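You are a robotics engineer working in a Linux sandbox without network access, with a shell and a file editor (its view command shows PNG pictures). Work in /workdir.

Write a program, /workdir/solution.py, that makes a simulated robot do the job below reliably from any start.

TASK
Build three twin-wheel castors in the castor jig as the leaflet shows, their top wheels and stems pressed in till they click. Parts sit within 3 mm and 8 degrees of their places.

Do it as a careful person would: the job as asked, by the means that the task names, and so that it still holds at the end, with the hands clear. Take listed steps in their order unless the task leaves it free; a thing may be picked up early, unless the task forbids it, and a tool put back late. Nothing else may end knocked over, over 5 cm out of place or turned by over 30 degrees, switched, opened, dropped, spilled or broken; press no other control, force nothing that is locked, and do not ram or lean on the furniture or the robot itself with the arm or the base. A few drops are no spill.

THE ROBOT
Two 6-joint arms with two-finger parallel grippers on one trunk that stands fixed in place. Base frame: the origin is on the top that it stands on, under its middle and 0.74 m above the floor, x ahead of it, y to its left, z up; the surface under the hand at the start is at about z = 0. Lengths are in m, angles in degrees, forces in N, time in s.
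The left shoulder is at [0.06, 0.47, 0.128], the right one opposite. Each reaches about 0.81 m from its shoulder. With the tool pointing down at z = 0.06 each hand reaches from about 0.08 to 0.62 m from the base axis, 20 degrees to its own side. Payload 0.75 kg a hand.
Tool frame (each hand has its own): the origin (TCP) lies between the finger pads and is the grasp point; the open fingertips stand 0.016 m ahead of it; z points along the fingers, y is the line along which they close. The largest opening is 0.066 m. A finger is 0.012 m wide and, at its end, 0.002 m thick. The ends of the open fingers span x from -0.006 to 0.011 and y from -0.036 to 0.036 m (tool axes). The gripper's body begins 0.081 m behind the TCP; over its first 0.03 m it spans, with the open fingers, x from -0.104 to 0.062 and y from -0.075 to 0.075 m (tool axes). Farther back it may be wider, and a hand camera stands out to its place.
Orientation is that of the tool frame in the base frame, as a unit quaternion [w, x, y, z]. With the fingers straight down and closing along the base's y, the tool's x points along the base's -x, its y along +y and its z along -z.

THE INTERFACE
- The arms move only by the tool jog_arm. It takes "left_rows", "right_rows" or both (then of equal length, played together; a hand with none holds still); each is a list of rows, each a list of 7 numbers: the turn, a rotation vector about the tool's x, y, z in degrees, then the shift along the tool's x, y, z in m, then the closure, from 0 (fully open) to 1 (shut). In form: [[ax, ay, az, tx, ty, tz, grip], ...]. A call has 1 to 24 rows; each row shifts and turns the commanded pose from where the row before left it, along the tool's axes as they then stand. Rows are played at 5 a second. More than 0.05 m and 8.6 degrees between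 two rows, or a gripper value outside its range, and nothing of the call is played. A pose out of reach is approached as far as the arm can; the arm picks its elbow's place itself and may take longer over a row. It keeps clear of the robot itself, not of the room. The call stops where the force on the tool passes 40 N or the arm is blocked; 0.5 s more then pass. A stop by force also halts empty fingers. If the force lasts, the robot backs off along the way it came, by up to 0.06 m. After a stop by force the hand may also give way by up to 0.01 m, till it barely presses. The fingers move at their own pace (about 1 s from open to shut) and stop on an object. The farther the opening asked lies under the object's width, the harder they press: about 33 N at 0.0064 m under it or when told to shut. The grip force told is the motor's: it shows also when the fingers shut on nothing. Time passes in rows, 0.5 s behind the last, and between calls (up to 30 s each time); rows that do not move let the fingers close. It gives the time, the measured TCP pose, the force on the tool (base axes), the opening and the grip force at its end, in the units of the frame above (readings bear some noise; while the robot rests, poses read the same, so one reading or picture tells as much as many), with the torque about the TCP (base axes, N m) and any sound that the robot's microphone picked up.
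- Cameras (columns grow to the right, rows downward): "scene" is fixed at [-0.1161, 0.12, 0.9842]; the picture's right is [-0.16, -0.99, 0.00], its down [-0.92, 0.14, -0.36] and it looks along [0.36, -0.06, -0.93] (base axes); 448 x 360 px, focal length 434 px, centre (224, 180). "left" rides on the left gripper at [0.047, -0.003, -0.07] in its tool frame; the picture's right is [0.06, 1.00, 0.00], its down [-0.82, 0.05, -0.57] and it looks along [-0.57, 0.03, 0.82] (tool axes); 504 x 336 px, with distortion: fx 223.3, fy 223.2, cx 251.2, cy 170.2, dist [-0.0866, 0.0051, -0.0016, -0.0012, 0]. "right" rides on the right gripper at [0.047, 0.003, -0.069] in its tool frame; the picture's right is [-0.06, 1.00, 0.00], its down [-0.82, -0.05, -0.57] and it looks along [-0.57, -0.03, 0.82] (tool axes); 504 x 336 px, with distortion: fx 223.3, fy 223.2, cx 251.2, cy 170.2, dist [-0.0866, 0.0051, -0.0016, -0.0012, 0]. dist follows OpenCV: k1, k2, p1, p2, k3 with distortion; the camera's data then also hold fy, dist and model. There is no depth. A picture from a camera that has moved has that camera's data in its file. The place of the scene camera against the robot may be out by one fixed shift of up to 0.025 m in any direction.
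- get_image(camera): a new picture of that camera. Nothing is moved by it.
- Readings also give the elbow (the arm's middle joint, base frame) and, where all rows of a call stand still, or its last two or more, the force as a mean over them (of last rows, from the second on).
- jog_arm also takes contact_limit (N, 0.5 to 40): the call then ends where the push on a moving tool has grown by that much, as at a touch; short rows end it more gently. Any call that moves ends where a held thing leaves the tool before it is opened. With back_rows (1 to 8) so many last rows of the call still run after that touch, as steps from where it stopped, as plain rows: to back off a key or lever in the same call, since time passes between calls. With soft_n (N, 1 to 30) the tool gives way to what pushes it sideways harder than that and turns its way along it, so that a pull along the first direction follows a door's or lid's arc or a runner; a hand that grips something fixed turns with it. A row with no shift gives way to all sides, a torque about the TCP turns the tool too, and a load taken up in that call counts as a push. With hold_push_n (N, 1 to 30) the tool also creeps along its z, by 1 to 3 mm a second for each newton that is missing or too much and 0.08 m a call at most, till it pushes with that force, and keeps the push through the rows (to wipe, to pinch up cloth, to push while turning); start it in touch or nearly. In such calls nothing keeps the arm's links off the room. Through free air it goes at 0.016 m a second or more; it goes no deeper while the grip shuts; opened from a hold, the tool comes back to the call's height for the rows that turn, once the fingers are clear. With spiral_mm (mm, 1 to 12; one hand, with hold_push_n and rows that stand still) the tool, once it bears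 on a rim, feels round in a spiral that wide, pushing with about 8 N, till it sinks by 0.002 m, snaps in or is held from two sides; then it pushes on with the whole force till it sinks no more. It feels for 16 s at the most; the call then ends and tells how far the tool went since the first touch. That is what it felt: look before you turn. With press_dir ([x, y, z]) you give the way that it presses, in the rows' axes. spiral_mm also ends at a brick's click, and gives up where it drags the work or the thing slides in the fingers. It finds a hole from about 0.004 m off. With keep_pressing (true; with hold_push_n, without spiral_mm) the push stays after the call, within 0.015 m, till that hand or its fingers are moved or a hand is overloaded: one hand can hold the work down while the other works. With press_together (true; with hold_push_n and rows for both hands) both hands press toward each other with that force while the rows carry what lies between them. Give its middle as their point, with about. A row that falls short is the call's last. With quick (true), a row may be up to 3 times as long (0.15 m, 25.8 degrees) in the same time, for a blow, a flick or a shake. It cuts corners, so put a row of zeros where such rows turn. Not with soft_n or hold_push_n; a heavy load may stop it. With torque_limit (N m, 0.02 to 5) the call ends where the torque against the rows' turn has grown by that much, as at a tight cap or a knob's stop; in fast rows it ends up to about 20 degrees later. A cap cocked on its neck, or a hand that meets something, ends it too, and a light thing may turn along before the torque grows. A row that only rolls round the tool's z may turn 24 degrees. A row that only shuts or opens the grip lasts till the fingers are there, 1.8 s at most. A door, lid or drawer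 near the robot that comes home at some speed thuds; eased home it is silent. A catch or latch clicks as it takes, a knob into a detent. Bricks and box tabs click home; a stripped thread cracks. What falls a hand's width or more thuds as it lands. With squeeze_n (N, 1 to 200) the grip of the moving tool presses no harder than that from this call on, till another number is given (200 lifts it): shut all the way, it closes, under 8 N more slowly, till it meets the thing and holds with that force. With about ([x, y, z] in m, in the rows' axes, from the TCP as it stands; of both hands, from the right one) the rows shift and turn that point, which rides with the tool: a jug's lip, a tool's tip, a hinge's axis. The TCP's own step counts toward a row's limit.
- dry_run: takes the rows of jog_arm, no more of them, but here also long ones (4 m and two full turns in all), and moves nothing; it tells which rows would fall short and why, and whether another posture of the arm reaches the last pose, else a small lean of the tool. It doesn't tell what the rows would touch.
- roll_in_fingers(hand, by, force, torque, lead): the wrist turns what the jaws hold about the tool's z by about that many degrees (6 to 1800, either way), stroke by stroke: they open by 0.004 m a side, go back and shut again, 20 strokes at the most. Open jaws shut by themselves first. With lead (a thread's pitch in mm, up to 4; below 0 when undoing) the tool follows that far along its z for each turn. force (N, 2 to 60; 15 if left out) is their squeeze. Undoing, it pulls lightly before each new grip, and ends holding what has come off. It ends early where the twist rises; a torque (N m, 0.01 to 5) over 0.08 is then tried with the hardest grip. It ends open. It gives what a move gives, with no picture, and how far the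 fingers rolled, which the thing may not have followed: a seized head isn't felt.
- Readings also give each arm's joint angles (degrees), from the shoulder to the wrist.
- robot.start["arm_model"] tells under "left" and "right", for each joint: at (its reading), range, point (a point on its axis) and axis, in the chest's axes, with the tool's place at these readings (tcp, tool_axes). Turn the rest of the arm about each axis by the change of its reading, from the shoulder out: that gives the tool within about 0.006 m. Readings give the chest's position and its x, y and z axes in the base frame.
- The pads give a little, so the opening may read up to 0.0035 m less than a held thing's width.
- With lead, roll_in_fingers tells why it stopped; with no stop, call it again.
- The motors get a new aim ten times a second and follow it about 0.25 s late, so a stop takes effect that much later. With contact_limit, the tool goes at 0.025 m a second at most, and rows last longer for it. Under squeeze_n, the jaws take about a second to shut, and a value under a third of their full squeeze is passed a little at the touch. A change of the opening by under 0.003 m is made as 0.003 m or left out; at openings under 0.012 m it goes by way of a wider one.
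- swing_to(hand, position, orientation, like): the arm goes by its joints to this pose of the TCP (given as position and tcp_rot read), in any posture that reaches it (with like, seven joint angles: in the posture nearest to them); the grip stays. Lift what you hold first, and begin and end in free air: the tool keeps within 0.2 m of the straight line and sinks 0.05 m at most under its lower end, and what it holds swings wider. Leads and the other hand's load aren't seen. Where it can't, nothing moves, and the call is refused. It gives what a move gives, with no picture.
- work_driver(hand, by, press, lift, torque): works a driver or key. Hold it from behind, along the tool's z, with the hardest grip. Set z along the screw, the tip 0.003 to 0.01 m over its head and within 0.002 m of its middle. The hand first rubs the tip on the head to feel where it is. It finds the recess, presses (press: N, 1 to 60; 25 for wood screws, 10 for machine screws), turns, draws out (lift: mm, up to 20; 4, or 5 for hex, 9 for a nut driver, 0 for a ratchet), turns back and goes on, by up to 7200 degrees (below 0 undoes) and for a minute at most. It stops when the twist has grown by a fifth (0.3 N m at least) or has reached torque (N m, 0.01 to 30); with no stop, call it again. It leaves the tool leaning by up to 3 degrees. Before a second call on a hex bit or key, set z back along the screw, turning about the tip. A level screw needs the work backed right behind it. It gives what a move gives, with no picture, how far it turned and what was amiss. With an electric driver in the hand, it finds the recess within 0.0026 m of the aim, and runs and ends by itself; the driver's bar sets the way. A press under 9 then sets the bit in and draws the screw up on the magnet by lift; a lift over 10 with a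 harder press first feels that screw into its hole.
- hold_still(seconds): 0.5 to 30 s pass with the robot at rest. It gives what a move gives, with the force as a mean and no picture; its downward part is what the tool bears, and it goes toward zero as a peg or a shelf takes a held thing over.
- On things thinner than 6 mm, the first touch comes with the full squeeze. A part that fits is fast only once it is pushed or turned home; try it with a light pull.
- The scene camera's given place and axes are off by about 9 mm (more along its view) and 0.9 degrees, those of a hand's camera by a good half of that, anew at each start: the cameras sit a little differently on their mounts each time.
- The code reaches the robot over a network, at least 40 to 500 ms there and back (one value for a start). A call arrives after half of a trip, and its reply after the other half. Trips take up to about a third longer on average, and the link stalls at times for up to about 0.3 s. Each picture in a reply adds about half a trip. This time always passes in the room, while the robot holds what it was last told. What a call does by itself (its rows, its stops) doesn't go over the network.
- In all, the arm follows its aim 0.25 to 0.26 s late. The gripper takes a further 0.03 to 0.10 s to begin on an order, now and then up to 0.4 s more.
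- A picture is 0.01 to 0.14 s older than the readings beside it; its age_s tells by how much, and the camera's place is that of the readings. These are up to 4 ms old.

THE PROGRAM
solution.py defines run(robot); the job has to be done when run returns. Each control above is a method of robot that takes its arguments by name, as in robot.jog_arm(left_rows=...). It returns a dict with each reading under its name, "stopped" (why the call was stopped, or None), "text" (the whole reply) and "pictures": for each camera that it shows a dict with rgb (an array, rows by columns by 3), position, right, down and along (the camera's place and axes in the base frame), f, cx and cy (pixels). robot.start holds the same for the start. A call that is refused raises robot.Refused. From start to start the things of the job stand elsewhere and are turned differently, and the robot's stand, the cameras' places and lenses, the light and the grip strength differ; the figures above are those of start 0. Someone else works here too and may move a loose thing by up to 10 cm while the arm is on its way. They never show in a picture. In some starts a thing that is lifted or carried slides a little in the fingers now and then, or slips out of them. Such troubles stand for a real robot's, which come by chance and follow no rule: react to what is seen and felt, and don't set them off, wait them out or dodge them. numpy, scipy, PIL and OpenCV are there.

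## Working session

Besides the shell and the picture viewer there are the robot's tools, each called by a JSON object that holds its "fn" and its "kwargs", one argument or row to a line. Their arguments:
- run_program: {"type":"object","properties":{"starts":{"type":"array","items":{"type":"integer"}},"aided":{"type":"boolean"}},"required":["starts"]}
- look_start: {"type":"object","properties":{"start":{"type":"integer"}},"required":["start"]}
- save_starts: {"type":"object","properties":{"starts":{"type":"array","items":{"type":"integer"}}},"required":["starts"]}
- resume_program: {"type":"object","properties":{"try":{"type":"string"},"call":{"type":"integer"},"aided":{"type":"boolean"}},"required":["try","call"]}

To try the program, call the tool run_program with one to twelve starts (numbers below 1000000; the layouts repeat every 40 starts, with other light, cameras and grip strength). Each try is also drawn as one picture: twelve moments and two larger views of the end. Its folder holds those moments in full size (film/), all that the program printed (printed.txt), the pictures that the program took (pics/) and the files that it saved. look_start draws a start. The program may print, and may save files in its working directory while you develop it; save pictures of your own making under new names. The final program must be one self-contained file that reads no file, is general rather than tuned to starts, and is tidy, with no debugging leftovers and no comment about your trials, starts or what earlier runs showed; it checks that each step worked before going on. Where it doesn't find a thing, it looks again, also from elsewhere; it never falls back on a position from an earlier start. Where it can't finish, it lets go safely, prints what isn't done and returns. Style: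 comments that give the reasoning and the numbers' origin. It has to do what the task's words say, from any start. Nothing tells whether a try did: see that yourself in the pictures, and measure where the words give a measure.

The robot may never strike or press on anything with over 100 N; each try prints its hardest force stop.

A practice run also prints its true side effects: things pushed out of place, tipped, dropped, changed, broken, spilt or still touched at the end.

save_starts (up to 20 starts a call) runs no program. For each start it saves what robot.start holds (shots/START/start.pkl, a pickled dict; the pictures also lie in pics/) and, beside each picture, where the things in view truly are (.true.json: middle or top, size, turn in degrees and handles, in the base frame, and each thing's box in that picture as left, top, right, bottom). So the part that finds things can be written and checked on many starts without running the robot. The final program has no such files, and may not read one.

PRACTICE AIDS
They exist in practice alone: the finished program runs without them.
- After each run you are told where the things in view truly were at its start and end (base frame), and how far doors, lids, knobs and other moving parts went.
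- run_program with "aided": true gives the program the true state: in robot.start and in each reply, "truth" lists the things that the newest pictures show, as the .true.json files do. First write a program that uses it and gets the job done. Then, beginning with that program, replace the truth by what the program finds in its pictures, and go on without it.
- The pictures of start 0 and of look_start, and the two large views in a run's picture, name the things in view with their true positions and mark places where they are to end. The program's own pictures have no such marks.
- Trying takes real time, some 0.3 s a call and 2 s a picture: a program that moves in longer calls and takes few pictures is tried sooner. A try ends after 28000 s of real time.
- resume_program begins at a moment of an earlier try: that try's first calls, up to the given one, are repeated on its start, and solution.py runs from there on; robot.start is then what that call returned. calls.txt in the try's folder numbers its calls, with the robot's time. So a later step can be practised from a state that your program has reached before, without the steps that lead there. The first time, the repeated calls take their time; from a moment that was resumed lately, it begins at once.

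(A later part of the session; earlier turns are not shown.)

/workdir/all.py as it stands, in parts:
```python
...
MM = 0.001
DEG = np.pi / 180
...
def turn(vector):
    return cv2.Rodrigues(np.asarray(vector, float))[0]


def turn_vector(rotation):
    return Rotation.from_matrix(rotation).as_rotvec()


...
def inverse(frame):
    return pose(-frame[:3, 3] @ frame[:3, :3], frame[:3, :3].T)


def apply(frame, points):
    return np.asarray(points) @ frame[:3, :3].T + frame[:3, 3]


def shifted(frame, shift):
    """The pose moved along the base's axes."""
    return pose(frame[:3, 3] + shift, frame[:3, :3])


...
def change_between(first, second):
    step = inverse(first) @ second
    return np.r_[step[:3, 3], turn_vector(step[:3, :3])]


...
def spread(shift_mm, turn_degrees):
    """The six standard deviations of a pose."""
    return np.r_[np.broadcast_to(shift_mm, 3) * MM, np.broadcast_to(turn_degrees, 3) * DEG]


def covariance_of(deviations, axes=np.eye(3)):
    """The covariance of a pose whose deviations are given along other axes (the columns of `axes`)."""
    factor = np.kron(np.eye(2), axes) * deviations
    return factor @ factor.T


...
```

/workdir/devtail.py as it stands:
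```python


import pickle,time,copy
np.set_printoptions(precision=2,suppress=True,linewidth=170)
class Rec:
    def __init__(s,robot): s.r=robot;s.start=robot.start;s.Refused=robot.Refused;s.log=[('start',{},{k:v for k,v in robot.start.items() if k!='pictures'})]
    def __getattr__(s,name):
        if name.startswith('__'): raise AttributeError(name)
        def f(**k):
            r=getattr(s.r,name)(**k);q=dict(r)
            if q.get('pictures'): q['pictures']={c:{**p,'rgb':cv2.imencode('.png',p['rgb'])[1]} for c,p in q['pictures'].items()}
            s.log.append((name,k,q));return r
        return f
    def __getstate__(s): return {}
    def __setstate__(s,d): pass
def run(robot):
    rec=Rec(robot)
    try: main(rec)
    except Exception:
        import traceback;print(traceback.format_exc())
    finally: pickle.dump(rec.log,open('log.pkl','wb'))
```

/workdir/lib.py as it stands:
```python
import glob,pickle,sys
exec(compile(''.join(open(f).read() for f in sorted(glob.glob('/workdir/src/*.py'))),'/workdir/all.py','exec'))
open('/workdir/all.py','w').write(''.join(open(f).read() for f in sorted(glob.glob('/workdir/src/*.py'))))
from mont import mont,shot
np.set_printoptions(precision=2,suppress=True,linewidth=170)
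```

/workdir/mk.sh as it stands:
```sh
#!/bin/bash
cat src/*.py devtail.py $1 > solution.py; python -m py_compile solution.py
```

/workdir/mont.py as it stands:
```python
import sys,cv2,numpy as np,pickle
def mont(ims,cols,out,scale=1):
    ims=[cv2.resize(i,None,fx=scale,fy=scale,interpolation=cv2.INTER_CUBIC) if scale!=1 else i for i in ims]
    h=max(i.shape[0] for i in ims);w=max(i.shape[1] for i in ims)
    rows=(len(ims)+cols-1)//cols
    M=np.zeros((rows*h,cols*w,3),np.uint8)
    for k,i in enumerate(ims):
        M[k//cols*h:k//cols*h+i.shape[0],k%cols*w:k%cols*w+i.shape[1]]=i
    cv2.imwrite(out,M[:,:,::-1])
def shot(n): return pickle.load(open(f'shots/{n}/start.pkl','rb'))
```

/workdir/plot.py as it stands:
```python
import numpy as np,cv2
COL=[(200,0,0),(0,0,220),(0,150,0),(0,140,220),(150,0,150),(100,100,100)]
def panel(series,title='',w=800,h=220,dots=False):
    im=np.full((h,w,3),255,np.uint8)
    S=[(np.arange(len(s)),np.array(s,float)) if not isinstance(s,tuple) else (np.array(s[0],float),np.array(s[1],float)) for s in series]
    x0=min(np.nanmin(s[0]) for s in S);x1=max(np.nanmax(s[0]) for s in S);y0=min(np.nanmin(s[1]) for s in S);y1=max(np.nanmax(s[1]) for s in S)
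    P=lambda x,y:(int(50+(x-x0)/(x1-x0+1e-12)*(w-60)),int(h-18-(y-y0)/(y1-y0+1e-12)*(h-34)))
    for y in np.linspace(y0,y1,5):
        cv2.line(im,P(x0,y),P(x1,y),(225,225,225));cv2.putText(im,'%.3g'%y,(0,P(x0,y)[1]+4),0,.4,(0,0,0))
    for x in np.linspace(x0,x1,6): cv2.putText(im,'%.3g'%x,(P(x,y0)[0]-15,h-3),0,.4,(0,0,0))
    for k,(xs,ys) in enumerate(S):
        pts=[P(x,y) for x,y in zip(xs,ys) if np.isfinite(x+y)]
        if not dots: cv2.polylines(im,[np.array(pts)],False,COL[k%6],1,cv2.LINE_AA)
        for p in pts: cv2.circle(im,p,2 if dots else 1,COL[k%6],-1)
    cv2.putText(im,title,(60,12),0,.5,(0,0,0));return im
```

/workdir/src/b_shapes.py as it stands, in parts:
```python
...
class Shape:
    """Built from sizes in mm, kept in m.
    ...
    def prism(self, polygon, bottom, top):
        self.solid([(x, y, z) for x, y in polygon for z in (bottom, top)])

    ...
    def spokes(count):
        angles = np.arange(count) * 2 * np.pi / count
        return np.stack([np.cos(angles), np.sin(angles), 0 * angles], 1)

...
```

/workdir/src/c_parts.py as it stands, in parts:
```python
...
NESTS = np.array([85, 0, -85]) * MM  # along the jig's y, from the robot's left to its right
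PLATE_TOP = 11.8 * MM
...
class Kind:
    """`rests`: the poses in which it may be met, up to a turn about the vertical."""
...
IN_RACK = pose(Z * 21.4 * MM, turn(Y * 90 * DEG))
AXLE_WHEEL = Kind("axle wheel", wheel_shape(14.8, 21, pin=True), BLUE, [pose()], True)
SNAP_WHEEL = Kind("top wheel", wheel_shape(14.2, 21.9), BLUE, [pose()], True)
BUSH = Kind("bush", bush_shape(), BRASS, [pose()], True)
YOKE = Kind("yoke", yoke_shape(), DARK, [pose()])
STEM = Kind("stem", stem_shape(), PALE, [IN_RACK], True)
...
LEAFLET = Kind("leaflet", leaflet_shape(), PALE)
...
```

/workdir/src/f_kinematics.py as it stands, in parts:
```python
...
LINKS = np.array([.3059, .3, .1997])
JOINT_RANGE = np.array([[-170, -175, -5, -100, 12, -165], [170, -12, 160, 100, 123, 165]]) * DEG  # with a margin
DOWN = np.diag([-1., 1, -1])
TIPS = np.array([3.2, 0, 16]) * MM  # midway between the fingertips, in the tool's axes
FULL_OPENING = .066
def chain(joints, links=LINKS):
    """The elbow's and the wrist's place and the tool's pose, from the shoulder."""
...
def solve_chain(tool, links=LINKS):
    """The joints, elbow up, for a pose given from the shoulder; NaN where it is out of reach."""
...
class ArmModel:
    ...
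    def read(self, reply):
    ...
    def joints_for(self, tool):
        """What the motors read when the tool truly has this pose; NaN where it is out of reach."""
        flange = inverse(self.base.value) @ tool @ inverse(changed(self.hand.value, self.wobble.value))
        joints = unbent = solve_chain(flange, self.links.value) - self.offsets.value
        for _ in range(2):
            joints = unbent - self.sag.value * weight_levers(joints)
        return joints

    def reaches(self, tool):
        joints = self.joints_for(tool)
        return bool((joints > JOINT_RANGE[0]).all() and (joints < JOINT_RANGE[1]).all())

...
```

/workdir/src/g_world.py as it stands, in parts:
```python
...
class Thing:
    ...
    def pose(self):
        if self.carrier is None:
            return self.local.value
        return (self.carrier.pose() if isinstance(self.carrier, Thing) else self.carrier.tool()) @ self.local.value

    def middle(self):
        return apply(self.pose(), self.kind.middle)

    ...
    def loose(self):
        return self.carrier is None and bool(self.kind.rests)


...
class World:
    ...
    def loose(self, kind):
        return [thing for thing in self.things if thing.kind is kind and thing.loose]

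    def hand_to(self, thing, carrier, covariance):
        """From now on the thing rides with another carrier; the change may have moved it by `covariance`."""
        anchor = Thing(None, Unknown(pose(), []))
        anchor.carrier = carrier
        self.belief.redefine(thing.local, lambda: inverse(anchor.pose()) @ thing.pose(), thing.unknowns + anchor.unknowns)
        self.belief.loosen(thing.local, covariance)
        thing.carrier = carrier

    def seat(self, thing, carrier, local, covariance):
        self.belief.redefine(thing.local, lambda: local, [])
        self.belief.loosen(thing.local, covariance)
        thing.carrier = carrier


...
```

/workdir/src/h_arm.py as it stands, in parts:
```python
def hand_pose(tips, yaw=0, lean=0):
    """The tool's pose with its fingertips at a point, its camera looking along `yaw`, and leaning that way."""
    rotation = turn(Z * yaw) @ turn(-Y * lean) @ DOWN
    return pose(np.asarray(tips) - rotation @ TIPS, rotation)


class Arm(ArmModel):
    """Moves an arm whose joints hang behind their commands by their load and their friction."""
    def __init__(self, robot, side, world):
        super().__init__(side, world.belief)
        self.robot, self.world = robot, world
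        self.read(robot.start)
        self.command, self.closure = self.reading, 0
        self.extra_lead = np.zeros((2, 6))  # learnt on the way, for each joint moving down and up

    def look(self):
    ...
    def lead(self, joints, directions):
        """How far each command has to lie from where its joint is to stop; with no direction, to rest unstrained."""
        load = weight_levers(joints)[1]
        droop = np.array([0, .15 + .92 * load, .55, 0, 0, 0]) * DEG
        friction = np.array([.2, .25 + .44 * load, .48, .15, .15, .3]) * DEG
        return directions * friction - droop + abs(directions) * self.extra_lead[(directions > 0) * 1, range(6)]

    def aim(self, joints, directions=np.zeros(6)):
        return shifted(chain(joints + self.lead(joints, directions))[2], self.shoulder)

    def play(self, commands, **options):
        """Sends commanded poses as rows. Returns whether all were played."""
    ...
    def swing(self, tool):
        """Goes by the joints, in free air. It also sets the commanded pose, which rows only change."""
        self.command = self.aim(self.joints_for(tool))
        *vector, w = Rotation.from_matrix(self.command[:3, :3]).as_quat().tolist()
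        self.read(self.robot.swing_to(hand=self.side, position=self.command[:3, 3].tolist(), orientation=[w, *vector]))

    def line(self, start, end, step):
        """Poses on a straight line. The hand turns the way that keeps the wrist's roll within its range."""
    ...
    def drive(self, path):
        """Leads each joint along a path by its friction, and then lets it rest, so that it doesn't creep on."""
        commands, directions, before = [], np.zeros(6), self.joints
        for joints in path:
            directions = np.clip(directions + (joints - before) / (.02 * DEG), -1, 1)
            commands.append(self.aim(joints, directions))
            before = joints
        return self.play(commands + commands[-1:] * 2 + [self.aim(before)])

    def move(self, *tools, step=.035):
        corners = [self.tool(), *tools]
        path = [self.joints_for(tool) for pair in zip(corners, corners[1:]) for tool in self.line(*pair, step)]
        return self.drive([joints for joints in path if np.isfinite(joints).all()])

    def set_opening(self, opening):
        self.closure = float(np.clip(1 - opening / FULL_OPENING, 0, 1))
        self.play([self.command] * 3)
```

View /workdir/v/a.png

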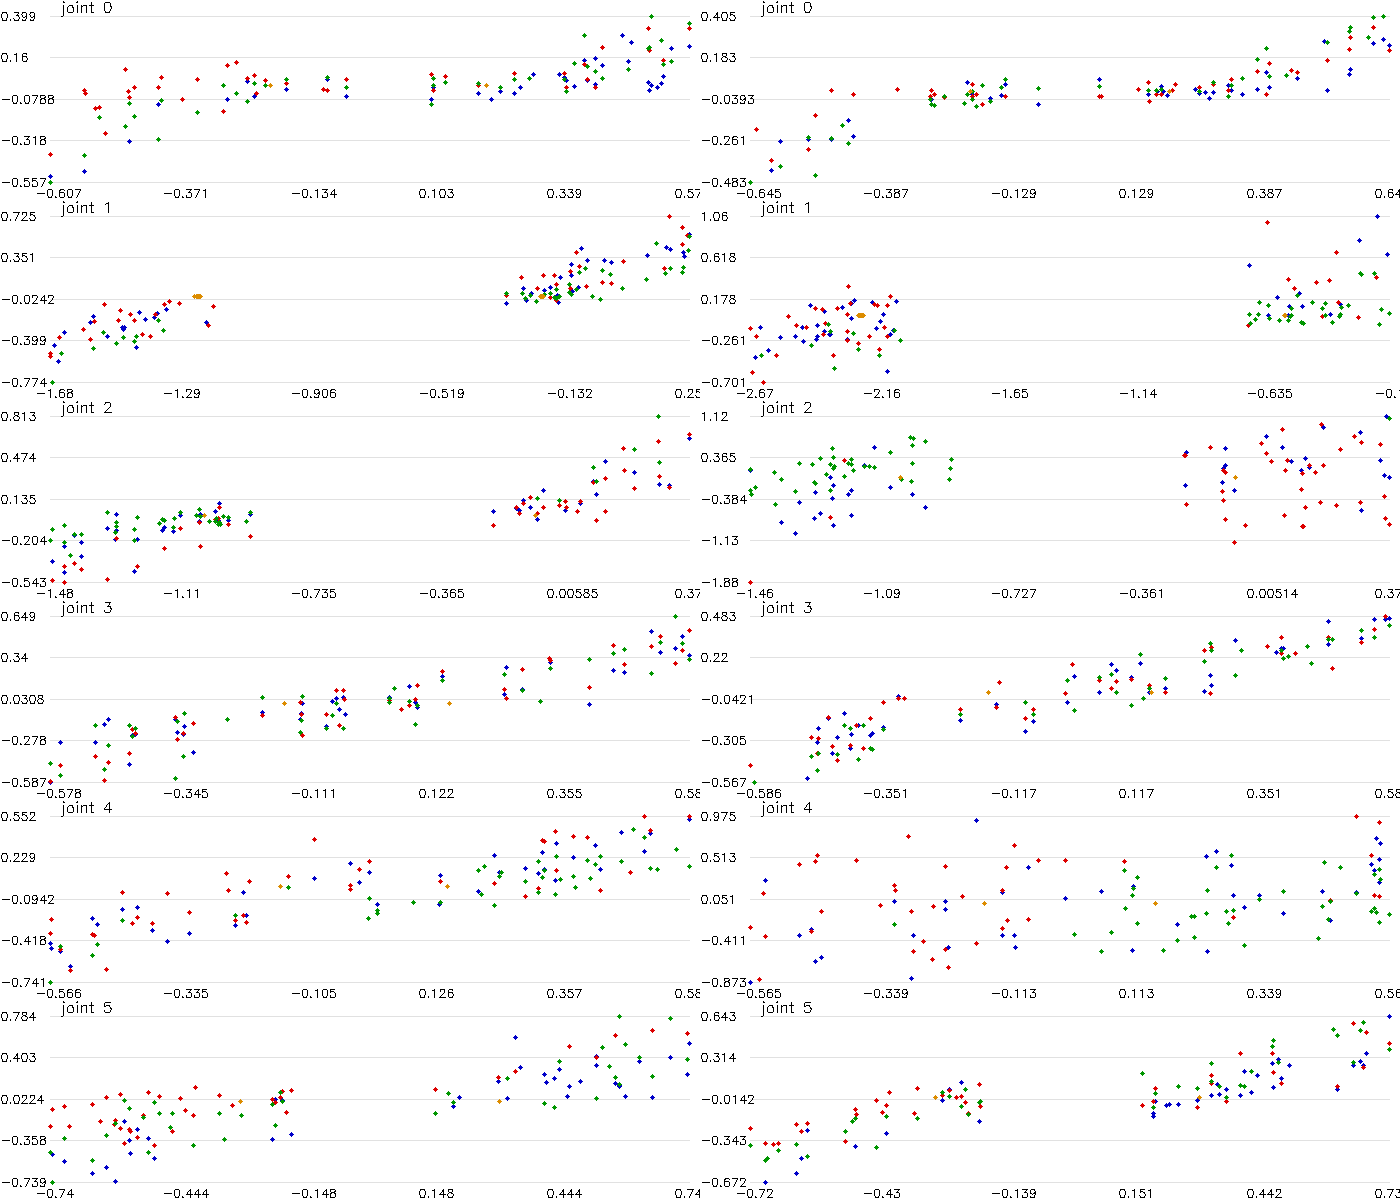

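```bash
cd /workdir && python - <<'E'
from lib import *
from plot import panel
rows=[]
for n in(0,7,12):
    m=np.array(pickle.load(open(f'runs/007_start{n}/m.pkl','rb')));L=pickle.load(open(f'runs/007_start{n}/log.pkl','rb'))
    R=L[-40:];a=np.array([r[2]['left_joint angles'] for r in R]);qa=np.c_[-a[:,0],a[:,1]-78.69,a[:,3]-11.31,-a[:,4],a[:,5],-a[:,6]]
    q,d,off,lead,mv=m[40:].transpose(1,0,2)/DEG
    print(n,(q+mv-qa).mean(0),(q+mv-qa).std(0))
    if n==0: print(R[0][2]['text'])
    if n!=12:
      rows.append(np.vstack([panel([(q+off)[:,j],(q+mv)[:,j],qa[:,j]],f'j{j} cmd(blue) meas(red) angle(green)',800,200) for j in range(6)]))
cv2.imwrite('v/a.png',np.hstack(rows))
E
```

```text
0 [-0.   -0.13  0.17  0.01 -0.09 -0.05] [0.03 0.1  0.19 0.06 0.13 0.05]
time_s: 144.7
left_position: [0.2426, -0.0641, 0.12]
left_tcp_rot: [-0.002, 0.503, 0.864, -0.022]
left_wrist_force: [5.5, -15.9, 3.2]
left_torque: [0.04, 0.12, -0.01]
left_grip_width: 0.066
left_grasp_force: 0.1
left_joint angles: [70.4, 47.3, 0.0, 36.6, 2.1, 94.7, 10.1]
left_elbow: [0.148, 0.2238, 0.288]
right_position: [0.2842, -0.4826, 0.2971]
right_tcp_rot: [-0.026, -0.016, 0.999, -0.017]
right_wrist_force: [0.2, 0.5, 0.5]
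right_torque: [-0.03, 0.0, -0.05]
right_grip_width: 0.066
right_grasp_force: 0.1
right_joint angles: [-1.3, -22.0, 0.0, 99.0, -2.2, 106.0, -3.8]
right_elbow: [0.0031, -0.4689, 0.428]
left joints allow a turn about the tool's z of: [180.0, -160.0]
chest position: [-0.0001, -0.0, 0.1282]
chest axes: [[1.0, 0.0, 0.0], [0.0, 1.0, 0.0], [0.0, 0.0, 1.0]]
7 [-0.   -0.14  0.2   0.02 -0.1  -0.03] [0.04 0.12 0.22 0.06 0.14 0.06]
12 [ 0.   -0.11  0.17  0.02 -0.08 -0.04] [0.03 0.07 0.13 0.05 0.11 0.06]
```

View /workdir/v/a.png

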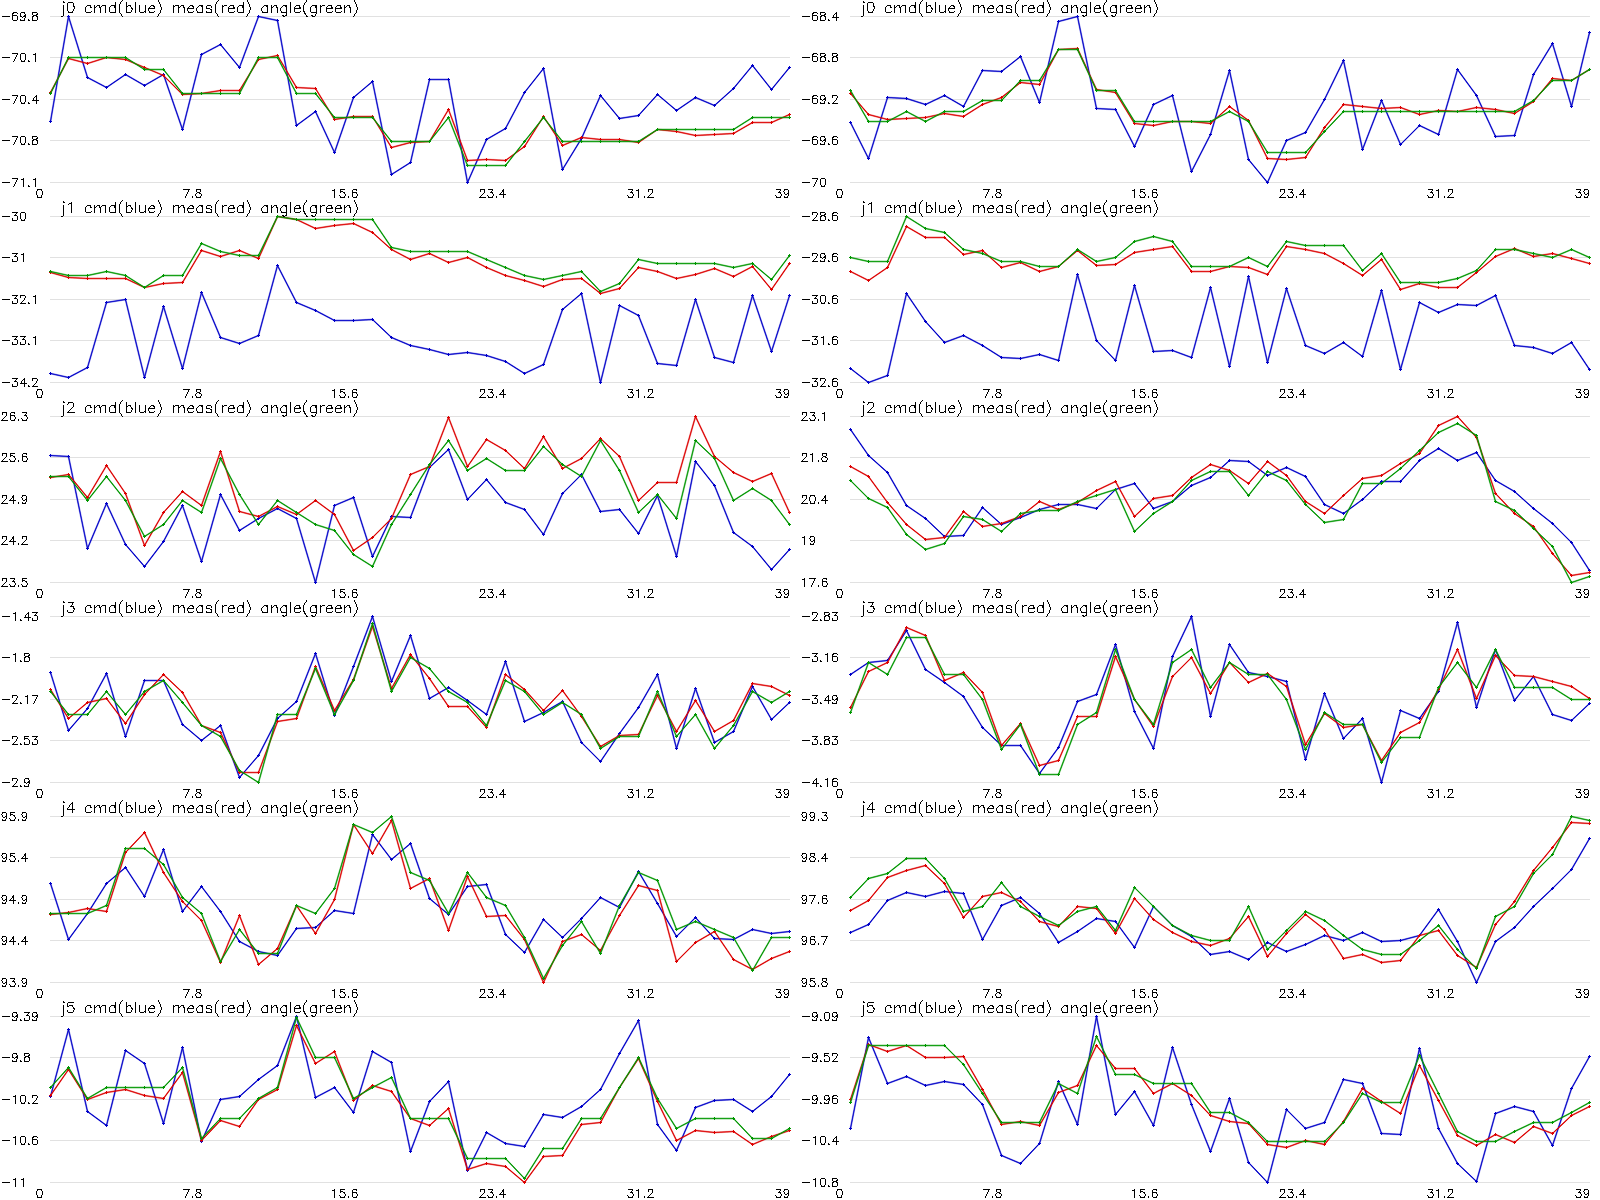

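```bash
cd /workdir && cat > e2.py <<'E'
def main(robot):
    W=World();a=Arm(robot,'left',W);M=[]
    T=hand_pose([.25,.03,.15],-60*DEG);z=[0,0,0,0,0,0,0]
    def cyc(tag,rows,n,swing=True):
        if swing: a.swing(T)
        for k in range(n):
            r=robot.jog_arm(left_rows=rows);a.read(r);M.append((tag,change_between(T,a.reading),a.joints.copy()))
    v=np.array([1,1,2,.012,.012,-.015,0])
    cyc('big',[list(v),z,z,list(-v),z,z],30)
    cyc('many',[list(v/8)]*8+[list(-v/8)]*8+[z,z],20)
    cyc('zero',[z]*6,10)
    v=np.array([0,0,0,1e-5,0,0,0]);cyc('tiny',[list(v),list(-v)]*3,15)
    v=np.array([0,0,0,3e-4,0,0,0]);cyc('ramp',[list(v),z],30)
    v=np.array([0,0,0,0,3e-4,0,0]);cyc('ramp',[list(v),z],30)
    pickle.dump(M,open('m.pkl','wb'))
E
./mk.sh e2.py
```

```text
(no output)
```

{"fn": "run_program", "kwargs": {
  "starts": [0]
}}

```text
start 0: the program ran to its end; ended at 251 s after 141 calls; force stops 0; side effects: none; picture: runs/008_start0/film.png
truly, at the start (base frame, m): axle wheel middle [0.135, 0.007, 0.021], turned -167.0 degrees; brass bush middle [0.218, -0.043, 0.008], turned 101.0 degrees; castor yoke middle [0.349, 0.171, 0.008], turned -78.0 degrees; axle wheel middle [0.373, 0.031, 0.021], turned -169.0 degrees; brass bush middle [0.14, 0.089, 0.008], turned 93.0 degrees; castor yoke middle [0.401, 0.266, 0.008], turned -125.0 degrees; axle wheel middle [0.245, 0.323, 0.021], turned 21.0 degrees; brass bush middle [0.217, 0.266, 0.008], turned 86.0 degrees; castor yoke middle [0.352, 0.425, 0.008], turned -111.0 degrees; snap wheel middle [0.374, -0.074, 0.008], turned 71.0 degrees; castor stem middle [0.237, -0.215, 0.021], turned -90.0 degrees; snap wheel middle [0.102, -0.23, 0.008], turned 166.0 degrees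; castor stem middle [0.237, -0.261, 0.021], turned -90.0 degrees; snap wheel middle [0.351, -0.219, 0.008], turned -122.0 degrees; castor stem middle [0.237, -0.306, 0.021], turned -90.0 degrees; leaflet middle [0.586, 0.045, 0.133], turned -86.0 degrees
truly, at the end (base frame, m): axle wheel middle [0.135, 0.007, 0.021], turned -167.0 degrees; brass bush middle [0.218, -0.043, 0.008], turned 101.0 degrees; castor yoke middle [0.349, 0.171, 0.008], turned -78.0 degrees; axle wheel middle [0.373, 0.031, 0.021], turned -169.0 degrees; brass bush middle [0.14, 0.089, 0.008], turned 93.0 degrees; castor yoke middle [0.401, 0.266, 0.008], turned -125.0 degrees; axle wheel middle [0.245, 0.323, 0.021], turned 21.0 degrees; brass bush middle [0.217, 0.266, 0.008], turned 86.0 degrees; castor yoke middle [0.352, 0.425, 0.008], turned -111.0 degrees; snap wheel middle [0.374, -0.074, 0.008], turned 71.0 degrees; castor stem middle [0.237, -0.215, 0.021], turned -90.0 degrees; snap wheel middle [0.102, -0.23, 0.008], turned 166.0 degrees; castor stem middle [0.237, -0.261, 0.021], turned -90.0 degrees; snap wheel middle [0.351, -0.219, 0.008], turned -122.0 degrees; castor stem middle [0.237, -0.306, 0.021], turned -90.0 degrees; leaflet middle [0.586, 0.045, 0.133], turned -86.0 degrees
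```

```bash
cd /workdir && python - <<'E'
from lib import *
from plot import panel
M=pickle.load(open('runs/008_start0/m.pkl','rb'))
c=np.array([m[1] for m in M])/spread(1,1);q=np.array([m[2] for m in M])/DEG
cv2.imwrite('v/a.png',np.hstack([np.vstack([panel([x[:,j]],f'{n}{j}',750,170) for j in range(6)]) for n,x in(('cart',c),('joint',q))]))
E
```

```text
(no output)
```

View /workdir/v/a.png

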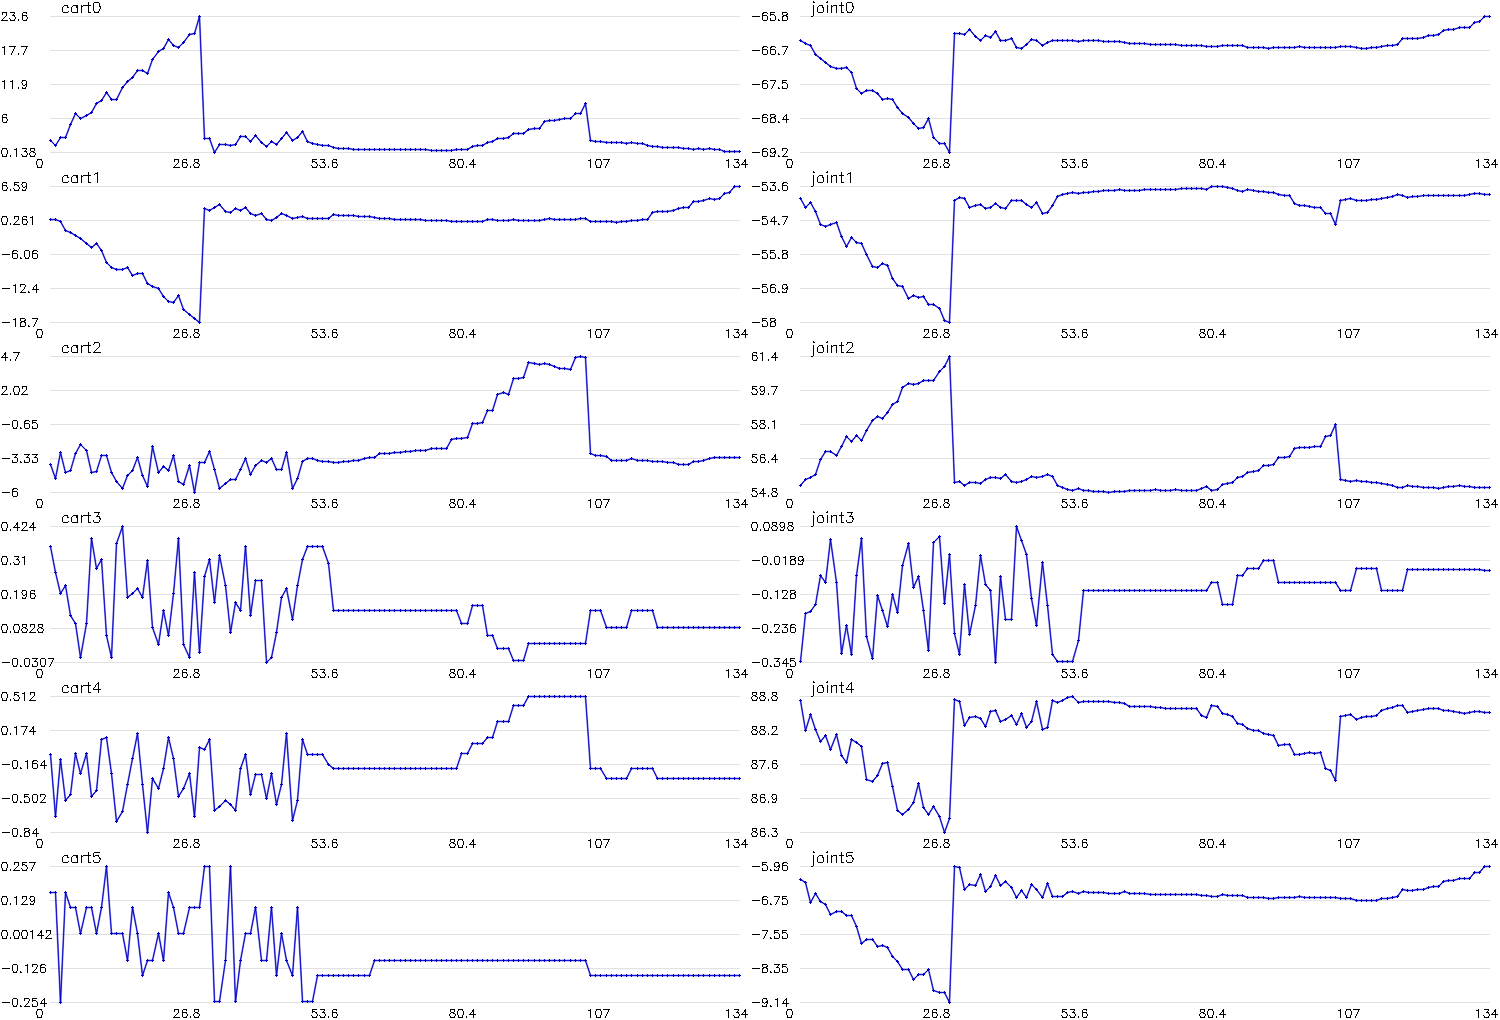

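```bash
cd /workdir && df -h . | tail -1 && python - <<'E'
s=open('src/h_arm.py').read()
s=s.replace("        self.extra_lead = np.zeros((2, 6))  # learnt on the way, for each joint moving down and up\n","        self.strain = np.zeros(6)  # the way in which each joint's command leans against its friction\n        self.held = None\n")
s=s.replace(" + abs(directions) * self.extra_lead[(directions > 0) * 1, range(6)]","")
s=s.replace("friction = np.array([.2, .25 + .44 * load, .48, .15, .15, .3])","friction = np.array([.3, .22 + .44 * load, .48, .12, .15, .3])")
s=s.replace('''        return self.play(commands + commands[-1:] * 2 + [self.aim(before)])''','''        self.strain = np.zeros(6)
        return self.play(commands + commands[-1:] * 2 + [self.aim(before)])''')
s+='''
    def steer(self, target, tolerance, point=TIPS):
        """One small correction towards a pose, judged at a point of the tool. Returns whether none was needed.

        Each start of a big joint scatters by about a millimetre, so the wrist does what it can alone.
        """
        def error(joints):
            tool = self.tool(joints)
            return np.r_[apply(target, point) - apply(tool, point), turn_vector(target[:3, :3] @ tool[:3, :3].T)] / tolerance

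        miss = error(self.joints)
        if abs(miss).max() < 1:
            return True
        jacobian = np.stack([(miss - error(self.joints + nudge)) / 1e-5 for nudge in np.eye(6) * 1e-5], 1)
        for big in ([], [1], [0], [0, 1], [1, 2], [0, 1, 2]):
            step, moving = np.zeros(6), big + [3, 4, 5]
            step[moving] = np.linalg.lstsq(jacobian[:, moving], miss, rcond=None)[0]
            if abs(miss - jacobian @ step).max() < .75:
                break
        directions = np.sign(step)
        lead = self.lead(self.joints, directions)
        present = solve_chain(shifted(self.command, -self.shoulder)) - self.joints
        # A joint that goes on the same way keeps the lead that it has, within reason.
        lead += np.where(directions == self.strain, np.clip(present - lead, -.4 * DEG, .4 * DEG), 0)
        self.strain = directions
        self.play([shifted(chain(self.joints + step + lead)[2], self.shoulder)] * 2)
        return False

    def settle(self, target, tolerance, point=TIPS):
        return any(self.steer(target, tolerance, point) for _ in range(10))
'''
open('src/h_arm.py','w').write(s)
s=open('src/f_kinematics.py').read()
s=s.replace("[[-170, -175, -5, -100, 12, -165], [170, -12, 160, 100, 123, 165]]","[[-150, -170, 20, -70, 22, -160], [150, -13, 150, 70, 120, 160]]")
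open('src/f_kinematics.py','w').write(s)
E
cat > src/i_planner.py <<'E'


# ---------------------------------------------------------------------------------------------
# Choosing the hand, the grasp and the way
# ---------------------------------------------------------------------------------------------

CARRY_HEIGHT = .08  # of a part's foot or of empty fingertips; a finished castor stands 59 mm high
LEANS = np.array([0, 10, 18, 25, 32, -12]) * DEG
ALL_ROUND = np.arange(0, 360, 15) * DEG


class Grasp:
    """The tool's pose in a part's frame. It holds as well after any of `spins` about the part's z."""

    def __init__(self, tool, width, spins, cost):
        self.tool, self.width, self.spins, self.cost = tool, width * MM, spins, cost
        self.opening = min(FULL_OPENING, self.width + 12 * MM)

    def on(self, part, spin):
        return part @ pose(rotation=turn(Z * spin)) @ self.tool


def upright_grasps(tips, width, yaws=(0,), spins=ALL_ROUND, leans=LEANS):
    return [Grasp(hand_pose(np.array(tips) * MM, yaw, lean), width, spins, abs(lean) * 2 + 10 * lean ** 2)
            for yaw in yaws for lean in leans]


GRASPS = {
    AXLE_WHEEL: upright_grasps((0, 0, 22), 8),  # by the pin, so that the fingers stay clear of the nest's ring
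    BUSH: upright_grasps((0, 0, 5.5), 14),
    YOKE: upright_grasps((-2, -.2, 5), 55, yaws=(0, np.pi), spins=[0], leans=LEANS[[0, 1, 2, 5]]),
    SNAP_WHEEL: upright_grasps((0, 0, 5), 50),
    # Between the collar and the rack's rear support, 4 mm past the axis.
    STEM: [Grasp(inverse(IN_RACK) @ hand_pose(np.array([-6.6, 0, 17.4]) * MM, yaw), 10.5, np.arange(-28, 29, 4) * DEG, cost)
           for yaw, cost in ((0, 0), (np.pi, 1))],
}


def hand_points(opening):
    """Points on the hand's skin in the tool's axes, and the room (m) that each wants around it."""
    half, points = opening / MM / 2, []
    for behind in (0, 4, 9, 15, 22, 30, 40, 52, 65):
        for x, y, side in itertools.product(np.linspace(-1.8 - .353 * behind, 8.2 + .21 * behind, 3 + behind // 15),
                                            (.1 * behind, 2.5 + .42 * behind), (-1, 1)):
            points.append((x, side * (half + y), 16 - behind))
    points += itertools.product((0, 22), (-half - 38, -half - 20, half + 20, half + 38), (-27, -50))  # the fingers' slides
    points += itertools.product((30, 47, 64), (-20, 0, 20), (-65,))                                   # the camera
    points += itertools.product(np.linspace(-104, 62, 8), np.linspace(-75, 75, 7), (-81, -125))       # the body
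    points += [(*spoke[:2] * 55, z) for spoke in Shape.spokes(10) for z in (-160, -200, -240)]        # the wrist
    points = np.array(points) * MM
    return points, .06 * (TIPS[2] - points[:, 2])


def robot_furniture():
    """The camera's mast and the two arms' feet."""
    shape = Shape()
    for x, y, radius, top in [(0, 0, 55, 30), (0, 0, 28, 600)] + [(60, y, *size) for y in (-470, 470) for size in ((115, 25), (80, 200))]:
        shape.prism(Shape.spokes(12)[:, :2] * radius + [x, y], 0, top)
    return shape


class Planner:
    def __init__(self, world, arms):
        self.world, self.arms = world, arms
        self.furniture = robot_furniture()

    def clearance(self, tools, opening, ignore=(), held=None):
        """The least room (m) that the hand and what it holds have in any of these poses."""
        points, wanted = hand_points(opening)
        if held:
            load = apply(held.local.value, np.vstack(held.kind.shape.corners))
            points, wanted = np.vstack([points, load]), np.r_[wanted, np.zeros(len(load))]
        points, wanted = np.vstack([apply(tool, points) for tool in tools]), np.tile(wanted, len(tools))
        room = [(points[:, 2] - wanted).min() * 4, (self.furniture.distances(points) - wanted).min()]
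        for thing in self.world.things:
            near = np.linalg.norm(points - thing.middle(), axis=1) < thing.kind.radius + .04
            if thing is not held and thing not in ignore and near.any():
                distances = thing.kind.shape.distances(apply(inverse(thing.pose()), points[near]))
                room.append((distances - wanted[near]).min() - (8 * MM if thing.kind is LEAFLET else 0))
        return min(room)

    def best_spin(self, arm, grasp, part, ignore=()):
        """The cost and the spin of the best way to have a grasp on a part at this pose, coming from above."""
        options = []
        for spin in grasp.spins:
            tool = grasp.on(part, spin)
            raised = shifted(tool, Z * max(.02, CARRY_HEIGHT - part[2, 3]))
            if arm.reaches(raised) and arm.reaches(tool):
                joints = arm.joints_for(tool)
                stretch = max(0, 55 * DEG - joints[2])  # a stretched arm has the most friction
                options.append((6 * stretch ** 2 + .25 * joints[5] ** 2 + 3 * (1 + tool[2, 2]), spin, tool, raised))
        best = np.inf, None
        for cost, spin, tool, raised in sorted(options, key=lambda option: option[0]):
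            if cost > best[0]:
                break
            room = self.clearance([tool, shifted(tool, Z * .015), raised], grasp.opening, ignore)
            cost += 4 * max(0, 1 - room / (9 * MM)) ** 2
            if room > MM and cost < best[0]:
                best = cost, spin
        return best

    def route(self, arm, target):
        """The corners of the lowest way to a pose, up, across and down, that has room and is within reach."""
        start, routes = arm.tool(), []
        hub = np.array([.2, .2 * arm.sign, 0])  # between the leaflet, the mast and the arm's own foot
        for height, by_hub in itertools.product((0, .1, .125, .17, .24, .33), (False, True)):
            corners = [shifted(tool, Z * max(0, height - tool[2, 3])) for tool in (start, target)]
            if by_hub:
                corners.insert(1, pose(hub + Z * corners[0][2, 3], turn(-Z * arm.sign) @ DOWN))
            across = [tool for pair in zip(corners, corners[1:]) for tool in arm.line(*pair, .015)]
            if all(np.isfinite(arm.joints_for(tool)).all() for tool in corners + across):
                opening = max(arm.opening, FULL_OPENING * (1 - arm.closure))
                routes.append((self.clearance(across, opening, held=arm.held), corners + [target]))
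                if routes[-1][0] > 12 * MM:
                    break
        return max(routes, key=lambda route: route[0])[1] if routes else [target]
E
cat > src/j_job.py <<'E'


# ---------------------------------------------------------------------------------------------
# The job
# ---------------------------------------------------------------------------------------------

class Setback(Exception):
    """A step has not worked; it may be tried again."""


# Fingertip x and y, and the camera's yaw and lean, for the left hand; the right one mirrors them. The fingers
# leave a strip of 0.18 m in view, and these strips cover what the arms reach. The yaws tell the wrist's errors.
SURVEY = [(.21, .10, 0, 0), (.25, .12, -90, 0), (.30, .15, -180, 0), (.25, .40, 0, 0), (.36, .28, 0, 0),
          (.13, .22, -180, 10), (.38, .03, 0, 5), (.42, .33, 0, 18)]
SURVEY_HEIGHT = .29  # above the leaflet's top edge

# Each part's place on the one before it, and the height above that place at which it first meets something.
SEATS = {
    AXLE_WHEEL: (pose(Z * PLATE_TOP), 6.5 * MM),
    BUSH: (pose(Z * 14.8 * MM), 27 * MM),
    YOKE: (pose(), 27 * MM),
    SNAP_WHEEL: (pose(Z * 16.8 * MM), 10.5 * MM),
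}
COARSE, FINE = spread([1, 1, 3], 1), spread([.35, .35, 1], .8)


class Job:
    def __init__(self, robot):
        self.world = World()
        self.arms = [Arm(robot, side, self.world) for side in ("left", "right")]
        self.planner = Planner(self.world, self.arms)
        self.castors = [[] for _ in NESTS]

    def begin(self):
        for arm in self.arms:
            arm.swing(pose([*arm.reading[:2, 3], SURVEY_HEIGHT + .02], DOWN))
            arm.move(self.parking(arm))
        for arm in self.arms:
            for view in SURVEY[:3]:
                self.survey(arm, view)
        for arm in self.arms[::-1]:
            for view in SURVEY[3:]:
                if any(len(self.world.loose(kind)) < 3 for kind in GRASPS):
                    self.survey(arm, view)

    @staticmethod
    def parking(arm):
        return hand_pose([.26, .5 * arm.sign, SURVEY_HEIGHT])

    def survey(self, arm, view):
        x, y, yaw, lean = view
        self.travel(arm, hand_pose([x, y * arm.sign, SURVEY_HEIGHT], yaw * arm.sign * DEG, lean * DEG))
        arm.look()

    def travel(self, arm, target):
        for other in self.arms:
            if other is not arm and np.linalg.norm((other.tool() - self.parking(other))[:3, 3]) > .05:
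                other.move(*self.planner.route(other, self.parking(other)))
        if not arm.move(*self.planner.route(arm, target)):
            raise Setback(f"the {arm.side} arm was stopped on its way")

    def goal(self, kind, nest):
        below = self.castors[nest]
        return (below[-1].pose() if below else self.world.jig.pose() @ pose(Y * NESTS[nest])) @ SEATS[kind][0]

    def pick(self, arm, thing, grasp, spin):
        def tool(raised=0):
            return shifted(grasp.on(thing.pose(), spin), Z * raised)

        top = apply(thing.pose(), np.vstack(thing.kind.shape.corners))[:, 2].max()
        above = top + 15 * MM - apply(tool(), TIPS)[2]
        arm.closure = 1 - grasp.opening / FULL_OPENING
        self.travel(arm, tool(above))
        if thing not in arm.look().measured:
            raise Setback(f"the {thing.kind.name} is not where it was")
        arm.settle(tool(above - 5 * MM), COARSE)
        arm.move(tool(3 * MM), step=6 * MM)
        arm.look()
        arm.settle(tool(), FINE)
        arm.set_opening(0)
        print("grip", thing.kind.name, arm.opening, arm.reply[arm.side + "_grasp_force"])
        self.world.hand_to(thing, arm, covariance_of(spread(.7, 1.5)))
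        arm.held = thing
E
cat >> devtail.py <<'E'
import io,zlib
def _glob(): 
    g={k:v for k,v in globals().items() if isinstance(v,Kind) or (isinstance(v,type) and v.__module__==Kind.__module__)}
    for k,v in list(g.items()):
        if isinstance(v,Kind): g[k+'.shape']=v.shape
    return g
def dumps(o):
    ids={id(v):k for k,v in _glob().items()};f=io.BytesIO()
    class P(pickle.Pickler):
        def persistent_id(s,x): return ids.get(id(x))
    P(f).dump(o);return zlib.compress(f.getvalue(),1)
def loads(b):
    g=_glob()
    class U(pickle.Unpickler):
        def persistent_load(s,k): return g[k]
    return U(io.BytesIO(zlib.decompress(b))).load()
def checkpoint(job,name):
    n=len(job.arms[0].robot.log)-1;open('ck_%s.bin'%name,'wb').write(dumps(job));print('CHECKPOINT',name,'call',n+getattr(job,'base',0))
def restore(robot,path,call=0):
    job=loads(open(path,'rb').read());job.base=call
    for a in job.arms: a.robot=robot
    return job
_look=Arm.look
def look(self,*a,**k):
    n=len(self.robot.log);open('look_%04d.bin'%n,'wb').write(dumps(self));lk=_look(self,*a,**k);lk.n=n;return lk
Arm.look=look
def mm(T1,T2): return change_between(T1,T2)/spread(1,1)
E
cat > e3.py <<'E'
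_st=Arm.steer
def steer(self,target,tol,point=TIPS):
    t=self.tool();print('    steer',(apply(t,point)-apply(target,point))/MM,turn_vector(t[:3,:3]@target[:3,:3].T)/DEG,self.strain.astype(int),self.reply[self.side+'_wrist_force']);return _st(self,target,tol,point)
Arm.steer=steer
def direct(job,kind,nest):
    best=[]
    for arm in job.arms:
        for g in GRASPS[kind]:
            c2,s2=job.planner.best_spin(arm,g,job.goal(kind,nest),job.castors[nest])
            if s2 is None: continue
            for t in job.world.loose(kind):
                c1,s1=job.planner.best_spin(arm,g,t.pose(),[t])
                best.append((c1+c2+g.cost,arm,t,g,s1,s2))
    return min(best,key=lambda b:b[0])
def put(job,kind,nest):
    c,arm,t,g,s1,s2=direct(job,kind,nest);print('==',kind.name,nest,arm.side,c,GRASPS[kind].index(g),s1,s2)
    job.pick(arm,t,g,s1);L0=t.local.value.copy()
    lk=arm.look();print('closed',lk.n,t in lk.measured,mm(g.on(pose(),s1),inverse(t.local.value)))
    arm.move(shifted(arm.tool(),Z*.03),step=.01);lk=arm.look();print('lifted',lk.n,t in lk.measured,mm(g.on(pose(),s1),inverse(t.local.value)))
    def tool(h): return shifted(job.goal(kind,nest)@pose(rotation=turn(Z*(s2-s1)))@inverse(t.local.value),Z*h)
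    def height(): return t.pose()[2,3]-job.goal(kind,nest)[2,3]
    entry=SEATS[kind][1]
    job.travel(arm,tool(entry+.015));lk=arm.look();print('above',lk.n,t in lk.measured,mm(g.on(pose(),s1),inverse(t.local.value)))
    arm.settle(tool(entry+.004),COARSE,t.local.value[:3,3]);lk=arm.look();print('entry',lk.n,[x.kind.name for x in lk.measured],mm(g.on(pose(),s1),inverse(t.local.value)))
    arm.settle(tool(entry+.002),FINE,t.local.value[:3,3])
    if kind is SNAP_WHEEL: job.cur=(arm,t,g,s1,s2);checkpoint(job,'snap')
    stall=0
    for k in range(20):
        h=height();arm.steer(tool(h-.004),FINE,t.local.value[:3,3]);print('  h',height()/MM)
        stall=stall+1 if h-height()<.001 else 0
        if stall>1 or height()<-.004: break
    lk=arm.look();print('down',lk.n,height()/MM,mm(g.on(pose(),s1),inverse(t.local.value)))
    if kind is SNAP_WHEEL:
        for k in range(7):
            arm.play([shifted(arm.command,-Z*.004)]*3);print('press',mm(job.goal(kind,nest),t.pose()),arm.reply[arm.side+'_wrist_force'],[l for l in arm.reply['text'].split('\n') if not l.startswith(('left','right','chest','time'))])
        lk=arm.look();print('pressed',lk.n,height()/MM,mm(g.on(pose(),s1),inverse(t.local.value)))
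    arm.play([arm.aim(arm.joints)]*2);arm.set_opening(g.opening)
    below=job.castors[nest];arm.held=None
    job.world.seat(t,below[-1] if below else job.world.jig,(pose() if below else pose(Y*NESTS[nest]))@SEATS[kind][0],covariance_of(spread(.5,[.3,.3,2])))
    below.append(t);L0=t.local.value.copy()
    arm.move(shifted(arm.tool(),Z*.045),step=.01);lk=arm.look();print('released',lk.n,t in lk.measured,mm(L0,t.local.value))
def main(robot):
    job=Job(robot);job.begin();checkpoint(job,'begun')
    for kind in (AXLE_WHEEL,BUSH,YOKE,SNAP_WHEEL):
        put(job,kind,1);checkpoint(job,kind.name[:3])
    print('\n'*3000)
E
./mk.sh e3.py
```

```text
/dev/vda        252G  1.6G   80G   2% /
```

{"fn": "run_program", "kwargs": {
  "starts": [0]
}}

```text
start 0: the program ran to its end; ended at 265 s after 185 calls; force stops 0; side effects: none; picture: runs/009_start0/film.png
truly, at the start (base frame, m): axle wheel middle [0.135, 0.007, 0.021], turned -167.0 degrees; brass bush middle [0.218, -0.043, 0.008], turned 101.0 degrees; castor yoke middle [0.349, 0.171, 0.008], turned -78.0 degrees; axle wheel middle [0.373, 0.031, 0.021], turned -169.0 degrees; brass bush middle [0.14, 0.089, 0.008], turned 93.0 degrees; castor yoke middle [0.401, 0.266, 0.008], turned -125.0 degrees; axle wheel middle [0.245, 0.323, 0.021], turned 21.0 degrees; brass bush middle [0.217, 0.266, 0.008], turned 86.0 degrees; castor yoke middle [0.352, 0.425, 0.008], turned -111.0 degrees; snap wheel middle [0.374, -0.074, 0.008], turned 71.0 degrees; castor stem middle [0.237, -0.215, 0.021], turned -90.0 degrees; snap wheel middle [0.102, -0.23, 0.008], turned 166.0 degrees; castor stem middle [0.237, -0.261, 0.021], turned -90.0 degrees; snap wheel middle [0.351, -0.219, 0.008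], turned -122.0 degrees; castor stem middle [0.237, -0.306, 0.021], turned -90.0 degrees; leaflet middle [0.586, 0.045, 0.133], turned -86.0 degrees
truly, at the end (base frame, m): axle wheel middle [0.305, 0.001, 0.033], turned -148.0 degrees; brass bush middle [0.217, -0.044, 0.008], turned 102.0 degrees; castor yoke middle [0.349, 0.171, 0.008], turned -78.0 degrees; axle wheel middle [0.373, 0.031, 0.021], turned -169.0 degrees; brass bush middle [0.23, -0.035, 0.007], turned -42.0 degrees; castor yoke middle [0.401, 0.266, 0.008], turned -125.0 degrees; axle wheel middle [0.245, 0.323, 0.021], turned 21.0 degrees; brass bush middle [0.217, 0.266, 0.008], turned 86.0 degrees; castor yoke middle [0.291, 0.001, 0.035], turned -89.0 degrees; snap wheel middle [0.374, -0.074, 0.008], turned 71.0 degrees; castor stem middle [0.237, -0.215, 0.021], turned -90.0 degrees; snap wheel middle [0.305, 0.001, 0.052], turned 160.0 degrees; castor stem middle [0.237, -0.261, 0.021], turned -90.0 degrees; snap wheel middle [0.351, -0.219, 0.008], turned -122.0 degrees; castor stem middle [0.237, -0.306, 0.021], turned -90.0 degrees; leaflet middle [0.586, 0.045, 0.133], turned -86.0 degrees
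```

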